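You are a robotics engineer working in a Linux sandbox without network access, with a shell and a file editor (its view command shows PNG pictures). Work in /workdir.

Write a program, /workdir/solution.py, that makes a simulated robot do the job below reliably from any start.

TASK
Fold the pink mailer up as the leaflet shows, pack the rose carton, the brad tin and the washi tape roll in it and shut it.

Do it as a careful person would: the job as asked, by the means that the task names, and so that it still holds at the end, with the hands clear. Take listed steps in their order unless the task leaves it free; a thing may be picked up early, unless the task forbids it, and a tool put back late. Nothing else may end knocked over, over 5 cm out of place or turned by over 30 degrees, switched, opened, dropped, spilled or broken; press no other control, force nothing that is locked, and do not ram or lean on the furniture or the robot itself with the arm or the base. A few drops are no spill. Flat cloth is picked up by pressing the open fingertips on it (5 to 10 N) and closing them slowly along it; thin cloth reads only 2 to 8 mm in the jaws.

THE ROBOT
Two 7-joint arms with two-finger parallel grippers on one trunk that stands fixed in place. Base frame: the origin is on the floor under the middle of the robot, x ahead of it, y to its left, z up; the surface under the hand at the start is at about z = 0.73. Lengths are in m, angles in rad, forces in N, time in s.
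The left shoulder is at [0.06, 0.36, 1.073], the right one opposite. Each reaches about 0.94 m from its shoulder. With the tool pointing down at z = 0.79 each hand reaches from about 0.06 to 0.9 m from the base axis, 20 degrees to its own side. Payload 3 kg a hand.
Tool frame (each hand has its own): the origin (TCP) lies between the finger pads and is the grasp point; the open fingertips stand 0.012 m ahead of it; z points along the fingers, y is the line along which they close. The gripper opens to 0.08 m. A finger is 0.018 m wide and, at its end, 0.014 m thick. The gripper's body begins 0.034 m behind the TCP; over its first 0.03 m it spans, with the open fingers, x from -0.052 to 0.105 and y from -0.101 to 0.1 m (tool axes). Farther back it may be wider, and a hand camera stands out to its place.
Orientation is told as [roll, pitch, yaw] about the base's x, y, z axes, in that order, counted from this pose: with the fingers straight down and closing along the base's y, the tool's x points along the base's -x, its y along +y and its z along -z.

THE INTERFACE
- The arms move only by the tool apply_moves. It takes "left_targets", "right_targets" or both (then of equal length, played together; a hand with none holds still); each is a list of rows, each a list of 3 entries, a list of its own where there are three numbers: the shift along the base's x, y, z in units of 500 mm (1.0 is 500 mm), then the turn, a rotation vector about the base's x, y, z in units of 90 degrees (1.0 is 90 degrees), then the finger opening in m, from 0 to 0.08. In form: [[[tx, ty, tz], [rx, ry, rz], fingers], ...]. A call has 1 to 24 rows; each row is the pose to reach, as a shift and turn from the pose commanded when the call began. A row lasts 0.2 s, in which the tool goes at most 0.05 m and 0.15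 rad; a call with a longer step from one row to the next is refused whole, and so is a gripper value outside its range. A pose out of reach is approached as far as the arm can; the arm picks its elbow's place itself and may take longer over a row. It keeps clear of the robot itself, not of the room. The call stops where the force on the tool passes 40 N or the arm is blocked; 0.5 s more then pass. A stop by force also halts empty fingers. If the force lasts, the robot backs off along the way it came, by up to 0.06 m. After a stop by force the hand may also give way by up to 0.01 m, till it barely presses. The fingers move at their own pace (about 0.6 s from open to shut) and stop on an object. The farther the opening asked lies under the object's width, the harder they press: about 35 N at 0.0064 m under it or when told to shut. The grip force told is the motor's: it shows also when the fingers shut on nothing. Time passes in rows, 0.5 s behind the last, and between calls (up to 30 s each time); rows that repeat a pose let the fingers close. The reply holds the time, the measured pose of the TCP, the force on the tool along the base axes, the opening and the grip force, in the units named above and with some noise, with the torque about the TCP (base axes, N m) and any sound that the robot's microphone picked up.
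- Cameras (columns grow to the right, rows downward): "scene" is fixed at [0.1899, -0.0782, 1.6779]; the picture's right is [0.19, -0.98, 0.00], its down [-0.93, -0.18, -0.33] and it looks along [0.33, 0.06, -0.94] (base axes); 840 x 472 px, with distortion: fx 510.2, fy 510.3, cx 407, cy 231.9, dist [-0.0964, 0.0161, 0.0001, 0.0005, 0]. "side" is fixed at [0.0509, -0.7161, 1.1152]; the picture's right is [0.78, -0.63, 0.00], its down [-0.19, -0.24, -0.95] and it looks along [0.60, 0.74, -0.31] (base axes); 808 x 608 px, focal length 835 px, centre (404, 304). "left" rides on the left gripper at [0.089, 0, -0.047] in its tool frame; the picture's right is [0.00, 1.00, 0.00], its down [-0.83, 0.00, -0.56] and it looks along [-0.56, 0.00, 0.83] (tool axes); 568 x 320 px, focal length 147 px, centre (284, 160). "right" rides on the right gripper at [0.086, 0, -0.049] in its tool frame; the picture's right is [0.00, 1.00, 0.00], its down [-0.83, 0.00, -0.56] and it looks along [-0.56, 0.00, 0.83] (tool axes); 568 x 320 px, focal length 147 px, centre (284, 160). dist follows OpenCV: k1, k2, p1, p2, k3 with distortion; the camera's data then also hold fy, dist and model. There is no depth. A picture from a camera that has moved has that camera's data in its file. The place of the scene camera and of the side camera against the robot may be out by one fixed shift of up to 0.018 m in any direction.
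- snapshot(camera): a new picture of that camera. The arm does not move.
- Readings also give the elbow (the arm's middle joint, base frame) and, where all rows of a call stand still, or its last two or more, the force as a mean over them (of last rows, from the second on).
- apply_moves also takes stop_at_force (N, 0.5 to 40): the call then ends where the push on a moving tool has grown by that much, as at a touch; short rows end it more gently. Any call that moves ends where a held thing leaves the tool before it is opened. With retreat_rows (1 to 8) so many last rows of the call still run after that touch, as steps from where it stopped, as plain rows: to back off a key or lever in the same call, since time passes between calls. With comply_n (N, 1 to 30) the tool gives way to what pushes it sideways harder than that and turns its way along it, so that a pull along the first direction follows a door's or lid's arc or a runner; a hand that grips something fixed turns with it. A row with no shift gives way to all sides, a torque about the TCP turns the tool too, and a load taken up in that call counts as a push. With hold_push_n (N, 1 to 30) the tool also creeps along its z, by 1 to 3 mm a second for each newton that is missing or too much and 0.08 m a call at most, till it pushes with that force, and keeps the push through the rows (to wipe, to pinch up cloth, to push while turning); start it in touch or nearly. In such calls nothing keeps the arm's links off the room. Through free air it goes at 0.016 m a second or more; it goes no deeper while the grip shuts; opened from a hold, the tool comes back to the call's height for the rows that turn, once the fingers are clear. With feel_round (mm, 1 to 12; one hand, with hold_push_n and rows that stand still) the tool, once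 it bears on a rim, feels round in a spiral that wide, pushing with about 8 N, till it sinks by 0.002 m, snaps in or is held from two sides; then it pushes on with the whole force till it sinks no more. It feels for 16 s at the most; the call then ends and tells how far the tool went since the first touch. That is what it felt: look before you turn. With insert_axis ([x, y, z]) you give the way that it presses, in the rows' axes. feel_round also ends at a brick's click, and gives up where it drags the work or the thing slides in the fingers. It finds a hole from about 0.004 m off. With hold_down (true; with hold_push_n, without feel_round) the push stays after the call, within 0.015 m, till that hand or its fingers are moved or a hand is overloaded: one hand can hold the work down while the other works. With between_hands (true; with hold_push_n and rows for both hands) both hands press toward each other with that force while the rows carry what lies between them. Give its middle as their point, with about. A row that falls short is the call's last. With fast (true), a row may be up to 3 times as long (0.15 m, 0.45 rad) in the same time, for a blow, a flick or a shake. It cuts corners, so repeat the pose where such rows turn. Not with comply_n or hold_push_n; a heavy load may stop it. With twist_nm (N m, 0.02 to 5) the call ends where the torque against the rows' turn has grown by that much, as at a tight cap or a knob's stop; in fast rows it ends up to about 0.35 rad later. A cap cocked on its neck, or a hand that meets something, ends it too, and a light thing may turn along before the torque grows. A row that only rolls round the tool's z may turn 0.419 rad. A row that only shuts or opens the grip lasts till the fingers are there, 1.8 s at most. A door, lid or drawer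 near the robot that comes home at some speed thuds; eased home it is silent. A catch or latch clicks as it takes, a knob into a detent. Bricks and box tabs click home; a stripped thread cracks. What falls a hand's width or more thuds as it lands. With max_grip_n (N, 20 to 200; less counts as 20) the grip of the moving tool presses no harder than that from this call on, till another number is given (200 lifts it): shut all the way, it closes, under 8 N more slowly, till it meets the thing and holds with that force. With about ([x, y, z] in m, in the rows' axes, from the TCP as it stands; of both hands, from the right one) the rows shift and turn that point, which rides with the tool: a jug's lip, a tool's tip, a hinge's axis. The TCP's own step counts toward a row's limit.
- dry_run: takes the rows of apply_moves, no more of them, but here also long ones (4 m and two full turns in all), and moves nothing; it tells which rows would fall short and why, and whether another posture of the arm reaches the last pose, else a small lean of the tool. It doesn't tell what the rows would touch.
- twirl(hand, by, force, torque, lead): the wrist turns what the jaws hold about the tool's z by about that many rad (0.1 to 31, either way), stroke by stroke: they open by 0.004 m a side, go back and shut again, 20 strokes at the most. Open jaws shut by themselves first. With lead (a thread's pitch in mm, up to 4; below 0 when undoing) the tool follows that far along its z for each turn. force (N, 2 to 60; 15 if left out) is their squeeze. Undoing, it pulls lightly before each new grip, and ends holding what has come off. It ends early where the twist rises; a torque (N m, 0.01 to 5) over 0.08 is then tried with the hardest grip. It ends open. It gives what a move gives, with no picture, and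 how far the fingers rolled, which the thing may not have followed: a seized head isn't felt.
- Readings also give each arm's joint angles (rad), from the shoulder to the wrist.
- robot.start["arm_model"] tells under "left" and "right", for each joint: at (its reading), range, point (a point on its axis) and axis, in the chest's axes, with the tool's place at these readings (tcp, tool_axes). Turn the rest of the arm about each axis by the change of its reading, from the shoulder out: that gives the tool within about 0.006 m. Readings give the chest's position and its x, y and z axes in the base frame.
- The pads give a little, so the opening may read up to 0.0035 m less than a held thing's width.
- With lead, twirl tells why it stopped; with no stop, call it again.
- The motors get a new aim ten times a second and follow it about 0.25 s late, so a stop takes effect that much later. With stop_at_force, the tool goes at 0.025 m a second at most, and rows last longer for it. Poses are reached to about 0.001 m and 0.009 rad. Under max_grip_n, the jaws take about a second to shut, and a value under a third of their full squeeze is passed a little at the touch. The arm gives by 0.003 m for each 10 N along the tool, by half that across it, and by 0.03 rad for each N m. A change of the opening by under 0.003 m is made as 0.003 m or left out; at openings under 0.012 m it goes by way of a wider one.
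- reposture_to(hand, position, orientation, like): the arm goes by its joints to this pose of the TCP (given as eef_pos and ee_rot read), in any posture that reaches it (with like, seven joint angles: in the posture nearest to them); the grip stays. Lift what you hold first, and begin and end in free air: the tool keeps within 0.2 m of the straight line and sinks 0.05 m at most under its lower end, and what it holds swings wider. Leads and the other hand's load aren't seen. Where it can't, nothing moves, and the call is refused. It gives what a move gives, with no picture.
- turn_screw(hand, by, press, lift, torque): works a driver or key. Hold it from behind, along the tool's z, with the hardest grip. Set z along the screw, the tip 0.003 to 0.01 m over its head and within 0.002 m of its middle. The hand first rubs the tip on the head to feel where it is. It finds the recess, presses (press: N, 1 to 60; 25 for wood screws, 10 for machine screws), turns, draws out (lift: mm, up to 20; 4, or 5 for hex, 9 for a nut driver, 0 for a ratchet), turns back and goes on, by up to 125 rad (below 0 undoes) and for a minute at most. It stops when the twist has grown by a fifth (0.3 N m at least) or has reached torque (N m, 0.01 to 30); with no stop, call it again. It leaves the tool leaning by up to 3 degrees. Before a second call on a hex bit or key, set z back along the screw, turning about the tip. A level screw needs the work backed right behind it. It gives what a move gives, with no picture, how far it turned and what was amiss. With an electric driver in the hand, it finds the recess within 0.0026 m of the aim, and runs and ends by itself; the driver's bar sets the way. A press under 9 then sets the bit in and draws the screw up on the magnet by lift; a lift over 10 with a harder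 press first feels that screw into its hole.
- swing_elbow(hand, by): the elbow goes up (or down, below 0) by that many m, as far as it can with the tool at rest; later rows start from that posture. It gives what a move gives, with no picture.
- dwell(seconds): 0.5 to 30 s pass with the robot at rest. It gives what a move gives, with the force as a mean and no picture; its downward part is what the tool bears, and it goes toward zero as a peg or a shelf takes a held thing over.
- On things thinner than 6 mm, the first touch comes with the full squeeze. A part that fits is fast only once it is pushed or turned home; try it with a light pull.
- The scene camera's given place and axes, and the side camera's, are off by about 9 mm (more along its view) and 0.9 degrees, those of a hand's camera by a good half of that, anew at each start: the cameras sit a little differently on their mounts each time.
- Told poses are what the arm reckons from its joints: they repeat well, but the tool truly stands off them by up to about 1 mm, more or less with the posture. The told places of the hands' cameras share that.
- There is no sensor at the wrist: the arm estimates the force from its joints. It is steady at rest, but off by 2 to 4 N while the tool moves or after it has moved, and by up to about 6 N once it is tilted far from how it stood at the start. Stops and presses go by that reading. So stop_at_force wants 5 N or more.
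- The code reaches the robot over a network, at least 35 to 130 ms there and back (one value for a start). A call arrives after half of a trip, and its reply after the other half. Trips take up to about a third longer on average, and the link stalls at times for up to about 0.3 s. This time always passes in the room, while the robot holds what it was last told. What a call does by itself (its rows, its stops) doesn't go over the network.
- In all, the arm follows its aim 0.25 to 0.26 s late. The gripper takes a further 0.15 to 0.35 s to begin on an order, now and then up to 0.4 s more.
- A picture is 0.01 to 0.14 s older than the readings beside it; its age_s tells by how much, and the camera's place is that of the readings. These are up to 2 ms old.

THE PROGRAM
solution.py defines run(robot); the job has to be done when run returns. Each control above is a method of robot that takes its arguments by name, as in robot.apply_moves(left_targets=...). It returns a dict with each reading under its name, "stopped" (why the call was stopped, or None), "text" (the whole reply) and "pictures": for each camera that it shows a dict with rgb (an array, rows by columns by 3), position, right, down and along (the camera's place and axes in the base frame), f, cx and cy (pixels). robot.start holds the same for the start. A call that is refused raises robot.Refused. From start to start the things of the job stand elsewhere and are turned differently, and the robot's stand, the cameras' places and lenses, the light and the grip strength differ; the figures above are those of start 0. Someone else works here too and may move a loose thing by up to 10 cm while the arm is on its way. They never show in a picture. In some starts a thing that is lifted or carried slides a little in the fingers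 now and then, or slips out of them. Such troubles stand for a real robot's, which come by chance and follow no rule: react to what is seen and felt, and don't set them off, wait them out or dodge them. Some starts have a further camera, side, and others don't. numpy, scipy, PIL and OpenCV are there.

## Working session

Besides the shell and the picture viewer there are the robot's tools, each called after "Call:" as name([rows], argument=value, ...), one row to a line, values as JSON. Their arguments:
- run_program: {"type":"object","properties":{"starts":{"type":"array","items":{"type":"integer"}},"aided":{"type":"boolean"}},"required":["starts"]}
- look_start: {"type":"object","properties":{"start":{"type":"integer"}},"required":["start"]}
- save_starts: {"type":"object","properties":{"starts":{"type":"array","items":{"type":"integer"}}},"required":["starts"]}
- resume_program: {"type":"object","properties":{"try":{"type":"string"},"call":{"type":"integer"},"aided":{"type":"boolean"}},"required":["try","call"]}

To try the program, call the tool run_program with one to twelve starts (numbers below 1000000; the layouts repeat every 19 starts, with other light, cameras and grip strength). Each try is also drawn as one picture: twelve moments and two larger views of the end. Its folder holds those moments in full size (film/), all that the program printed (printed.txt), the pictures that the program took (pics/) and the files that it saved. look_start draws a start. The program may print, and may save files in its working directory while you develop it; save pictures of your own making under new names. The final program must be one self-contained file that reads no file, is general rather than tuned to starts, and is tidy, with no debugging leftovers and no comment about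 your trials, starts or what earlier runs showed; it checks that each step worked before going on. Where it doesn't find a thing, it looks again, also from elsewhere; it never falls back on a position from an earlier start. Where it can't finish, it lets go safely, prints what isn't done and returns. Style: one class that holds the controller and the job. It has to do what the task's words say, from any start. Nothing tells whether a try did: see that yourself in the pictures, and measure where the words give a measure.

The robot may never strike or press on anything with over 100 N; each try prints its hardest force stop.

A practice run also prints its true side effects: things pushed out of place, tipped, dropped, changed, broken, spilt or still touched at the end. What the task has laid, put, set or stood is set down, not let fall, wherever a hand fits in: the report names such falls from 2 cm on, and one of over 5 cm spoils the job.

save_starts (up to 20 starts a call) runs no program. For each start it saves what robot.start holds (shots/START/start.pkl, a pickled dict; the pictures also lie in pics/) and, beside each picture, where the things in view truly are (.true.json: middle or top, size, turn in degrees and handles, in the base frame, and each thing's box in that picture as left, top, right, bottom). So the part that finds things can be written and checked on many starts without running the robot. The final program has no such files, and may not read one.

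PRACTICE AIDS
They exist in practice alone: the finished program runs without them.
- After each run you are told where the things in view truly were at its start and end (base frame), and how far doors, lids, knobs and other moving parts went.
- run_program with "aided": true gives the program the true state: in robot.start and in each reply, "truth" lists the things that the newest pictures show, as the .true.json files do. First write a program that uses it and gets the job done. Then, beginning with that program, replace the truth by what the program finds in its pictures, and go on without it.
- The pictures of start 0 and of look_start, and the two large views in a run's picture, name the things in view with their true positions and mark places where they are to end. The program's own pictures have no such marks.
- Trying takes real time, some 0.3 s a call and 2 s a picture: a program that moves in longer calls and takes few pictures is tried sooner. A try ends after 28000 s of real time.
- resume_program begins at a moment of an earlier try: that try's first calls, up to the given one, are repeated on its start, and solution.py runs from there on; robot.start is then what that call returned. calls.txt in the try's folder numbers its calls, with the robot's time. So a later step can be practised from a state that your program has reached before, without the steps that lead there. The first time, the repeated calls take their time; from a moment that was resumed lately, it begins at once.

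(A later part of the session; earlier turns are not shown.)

```bash
cd /workdir; cp -r src src_v4; cat dev/scene.py dev/scene2.py dev/off.py; ls dev
```

```text
"""does the scene camera help in look()?"""
exec(open('/workdir/dev/off.py').read())
import os, collections
from PIL import Image
def scene_shot(d,call):
    snaps=[int(l.split()[0]) for l in open(d+'/calls.txt') if 'snapshot' in l]
    pics=[p for p in sorted(glob.glob(d+'/pics/*.png')) if not os.path.basename(p).startswith('000_')]
    p=pics[snaps.index(call)]; assert 'scene' in p,p
    s=json.load(open(p[:-3]+'json')); s['rgb']=cv2.imencode('.png',np.array(Image.open(p).convert('RGB')))[1].tobytes(); return s
E=collections.defaultdict(list)
if __name__=='__main__':
  for f in sorted(f for a in sys.argv[1:] for f in glob.glob('/workdir/runs/'+a)):
    d=pickle.load(open(f,'rb')); t=d['truth']
    if not t or t['box'] is None or t['tilt']>1 or np.abs(d['after'][0]-t['box']).max()>6: continue
    j=Off(); j.mounts=d["mounts"]; V=[j.load(r) for r in d["shots"]]
    try: S=j.load(("scene",scene_shot(os.path.dirname(f),d["call"]),d["shots"][0][2]))
    except Exception as e: continue
    row=[]
    for views in (V,V+[S],[S]):
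        j.box,j.folds=d['after'][0].copy(),dict(d['after'][1]); j.fit_model(views,j.slack(d['loose']),(),(3,2,2)); row.append(j.box-t['box'])
    holder=min(HANDS,key=lambda h:d['shots'][0][2][h][0][2]) if min(d['shots'][0][2][h][0][2] for h in HANDS)<170 else '-'
    E[d['caller'],holder].append(np.concatenate(row))
  for k,v in sorted(E.items()):
    v=np.array(v); print('%-14s %-5s n=%3d'%(*k,len(v)),'mean',v.mean(0).reshape(3,3).round(1).tolist(),'rms',np.sqrt((v**2).mean(0)).reshape(3,3).round(1).tolist())
"""python3 dev/scene2.py GLOB -> recalibrate and refit with edge bias / z offset / scene weight"""
sys_argv=__import__('sys').argv
exec(open('/workdir/dev/scene.py').read().split('E=collections')[0])
class V(Off):
    glow=0; dz=0; sw=1
    def camera_pose(s,view,mounts=None):
        p,a=super().camera_pose(view,mounts); return p-vec(0,0,s.dz),a
    def match_rim(s,view,panels,reach):
        r=super().match_rim(view,panels,reach)
        if r:
            r['found']=r['found']-s.glow*r['normal']
            if view['camera']=='scene': r['weight']=r['weight']*s.sw
        return r
VAR=[(0,0,0),(.25,0,0),(0,1.2,0),(.25,1.2,0),(.25,2,0),(.25,1.2,1),(.25,1.2,2)]
E=collections.defaultdict(list)
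for D in sorted(glob.glob('/workdir/runs/'+sys_argv[1])):
    d=pickle.load(open(glob.glob(D+'/find_*.pkl')[0],'rb')); j=V(); W=[j.load(r) for r in d['shots'][-9:]]; cal=[]
    for g,dz,sw in VAR:
        j=V(); j.glow,j.dz=g,dz; j.box=d['box'].copy(); j.mounts=d['mounts']; j.fit_model(W,{},tuple(j.mounts),(3,2,2)); cal.append(j.mounts)
    for f in sorted(glob.glob(D+'/look_*.pkl')):
        d=pickle.load(open(f,'rb')); t=d['truth']
        if not t or t['box'] is None or t['tilt']>1 or np.abs(d['after'][0]-t['box']).max()>6 or d['caller']=='recover': continue
        j=V(); H=[j.load(r) for r in d['shots']]
        try: S=j.load(('scene',scene_shot(D,d['call']),d['shots'][0][2]))
        except Exception: continue
        row=[]
        for (j.glow,j.dz,j.sw),j.mounts in zip(VAR,cal):
            j.box,j.folds=d['after'][0].copy(),dict(d['after'][1]); j.fit_model(H+[S]*(j.sw>0),j.slack(d['loose']),(),(3,2,2)); row.append((j.box-t['box'])[:2])
        z={h:d['shots'][0][2][h][0][2] for h in HANDS}; holder=min(z,key=z.get) if min(z.values())<170 else '-'
        E[d['caller'],holder].append(row); E['all',''].append(row)
print(VAR)
for k,v in sorted(E.items()):
    v=np.array(v); print('%-14s %-5s n=%3d'%(*k,len(v)),' | '.join('%4.1f %4.1f (%.1f)'%(*m,r) for m,r in zip(v.mean(0),np.sqrt((v**2).sum(2).mean(0)))))
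"""offline helpers: load the program's code, replay saved pictures"""
import sys, glob, pickle, json, time, numpy as np
SRC=''.join(open(f).read() for f in sorted(glob.glob('/workdir/src/[1-7]*.py')))
exec(compile(SRC,'SOL','exec'))
np.set_printoptions(precision=1,suppress=True,linewidth=220)
ST=pickle.load(open('/workdir/shots/0/start.pkl','rb'))
class Stub:
    class Refused(Exception): pass
    def __init__(s,start=ST): s.start=start
    def snapshot(s,camera): return {'pictures':{camera:s.pics[camera]}}
class Off(MailerPacker):
    def __init__(s,start=ST): super().__init__(Stub(start)); s.hands=None
    def measured(s,h): return s.hands[h] if getattr(s,'hands',None) else super().measured(h)
    def load(s,rec):
        cam,shot,hands=rec; shot=dict(shot); shot['rgb']=cv2.imdecode(np.frombuffer(shot['rgb'],np.uint8),1)
        s.robot.pics={cam:shot}; s.hands=hands; v=MailerPacker.picture(s,cam); v['raw']=shot['rgb']; return v
def draw(j,view,scale=2,box=None,folds=None,reach=3):
    im=cv2.resize(np.clip(view.get('raw',view['rgb']),0,255).astype(np.uint8)[...,::-1],None,fx=scale,fy=scale,interpolation=cv2.INTER_CUBIC)
    m=cv2.resize(view['open'],None,fx=scale,fy=scale)<.5; im[m]=(im[m]*.6+[60,30,0]).astype(np.uint8)
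    P=j.placed_panels(j.box if box is None else box,j.folds if folds is None else folds); rim=j.match_rim(view,P,reach)
    if rim:
        for p,f,ok,w in zip(rim['pixel'],rim['found'],rim['matched'],rim['weight']):
            good=ok and np.linalg.norm(p-f)<1.2
            cv2.circle(im,tuple((((p+.5)*scale-.5)*4).astype(int)),4,(0,160,0) if good else (0,0,255) if not ok else (255,0,0),-1,cv2.LINE_AA,2)
    return im
b.py
bias.py
bias2.py
e1.py
e10.py
e11.py
e12.py
e13.py
e14.py
e15.py
e16.py
e17.py
e18.py
e19.py
e2.py
e20.py
e21.py
e22.py
e23.py
e24.py
e25.py
e26.py
e27.py
e28.py
e3.py
e4.py
e5.py
e6.py
e7.py
e8.py
e9.py
fake.py
fit2.py
fitcoll.py
geo.py
hook.py
kin.py
l.py
lib.py
m.py
mk.sh
model.py
off.py
rect.py
replay.py
scene.py
scene2.py
shut.py
sp.py
sp2.py
sp3.py
sp4.py
stages.py
sub.py
t1.py
t2.py
t3.py
t4.py
t5.py
t6.py
t7.py
t8.py
v1.py
v2.py
x1.py
x2.py
xa.py
```

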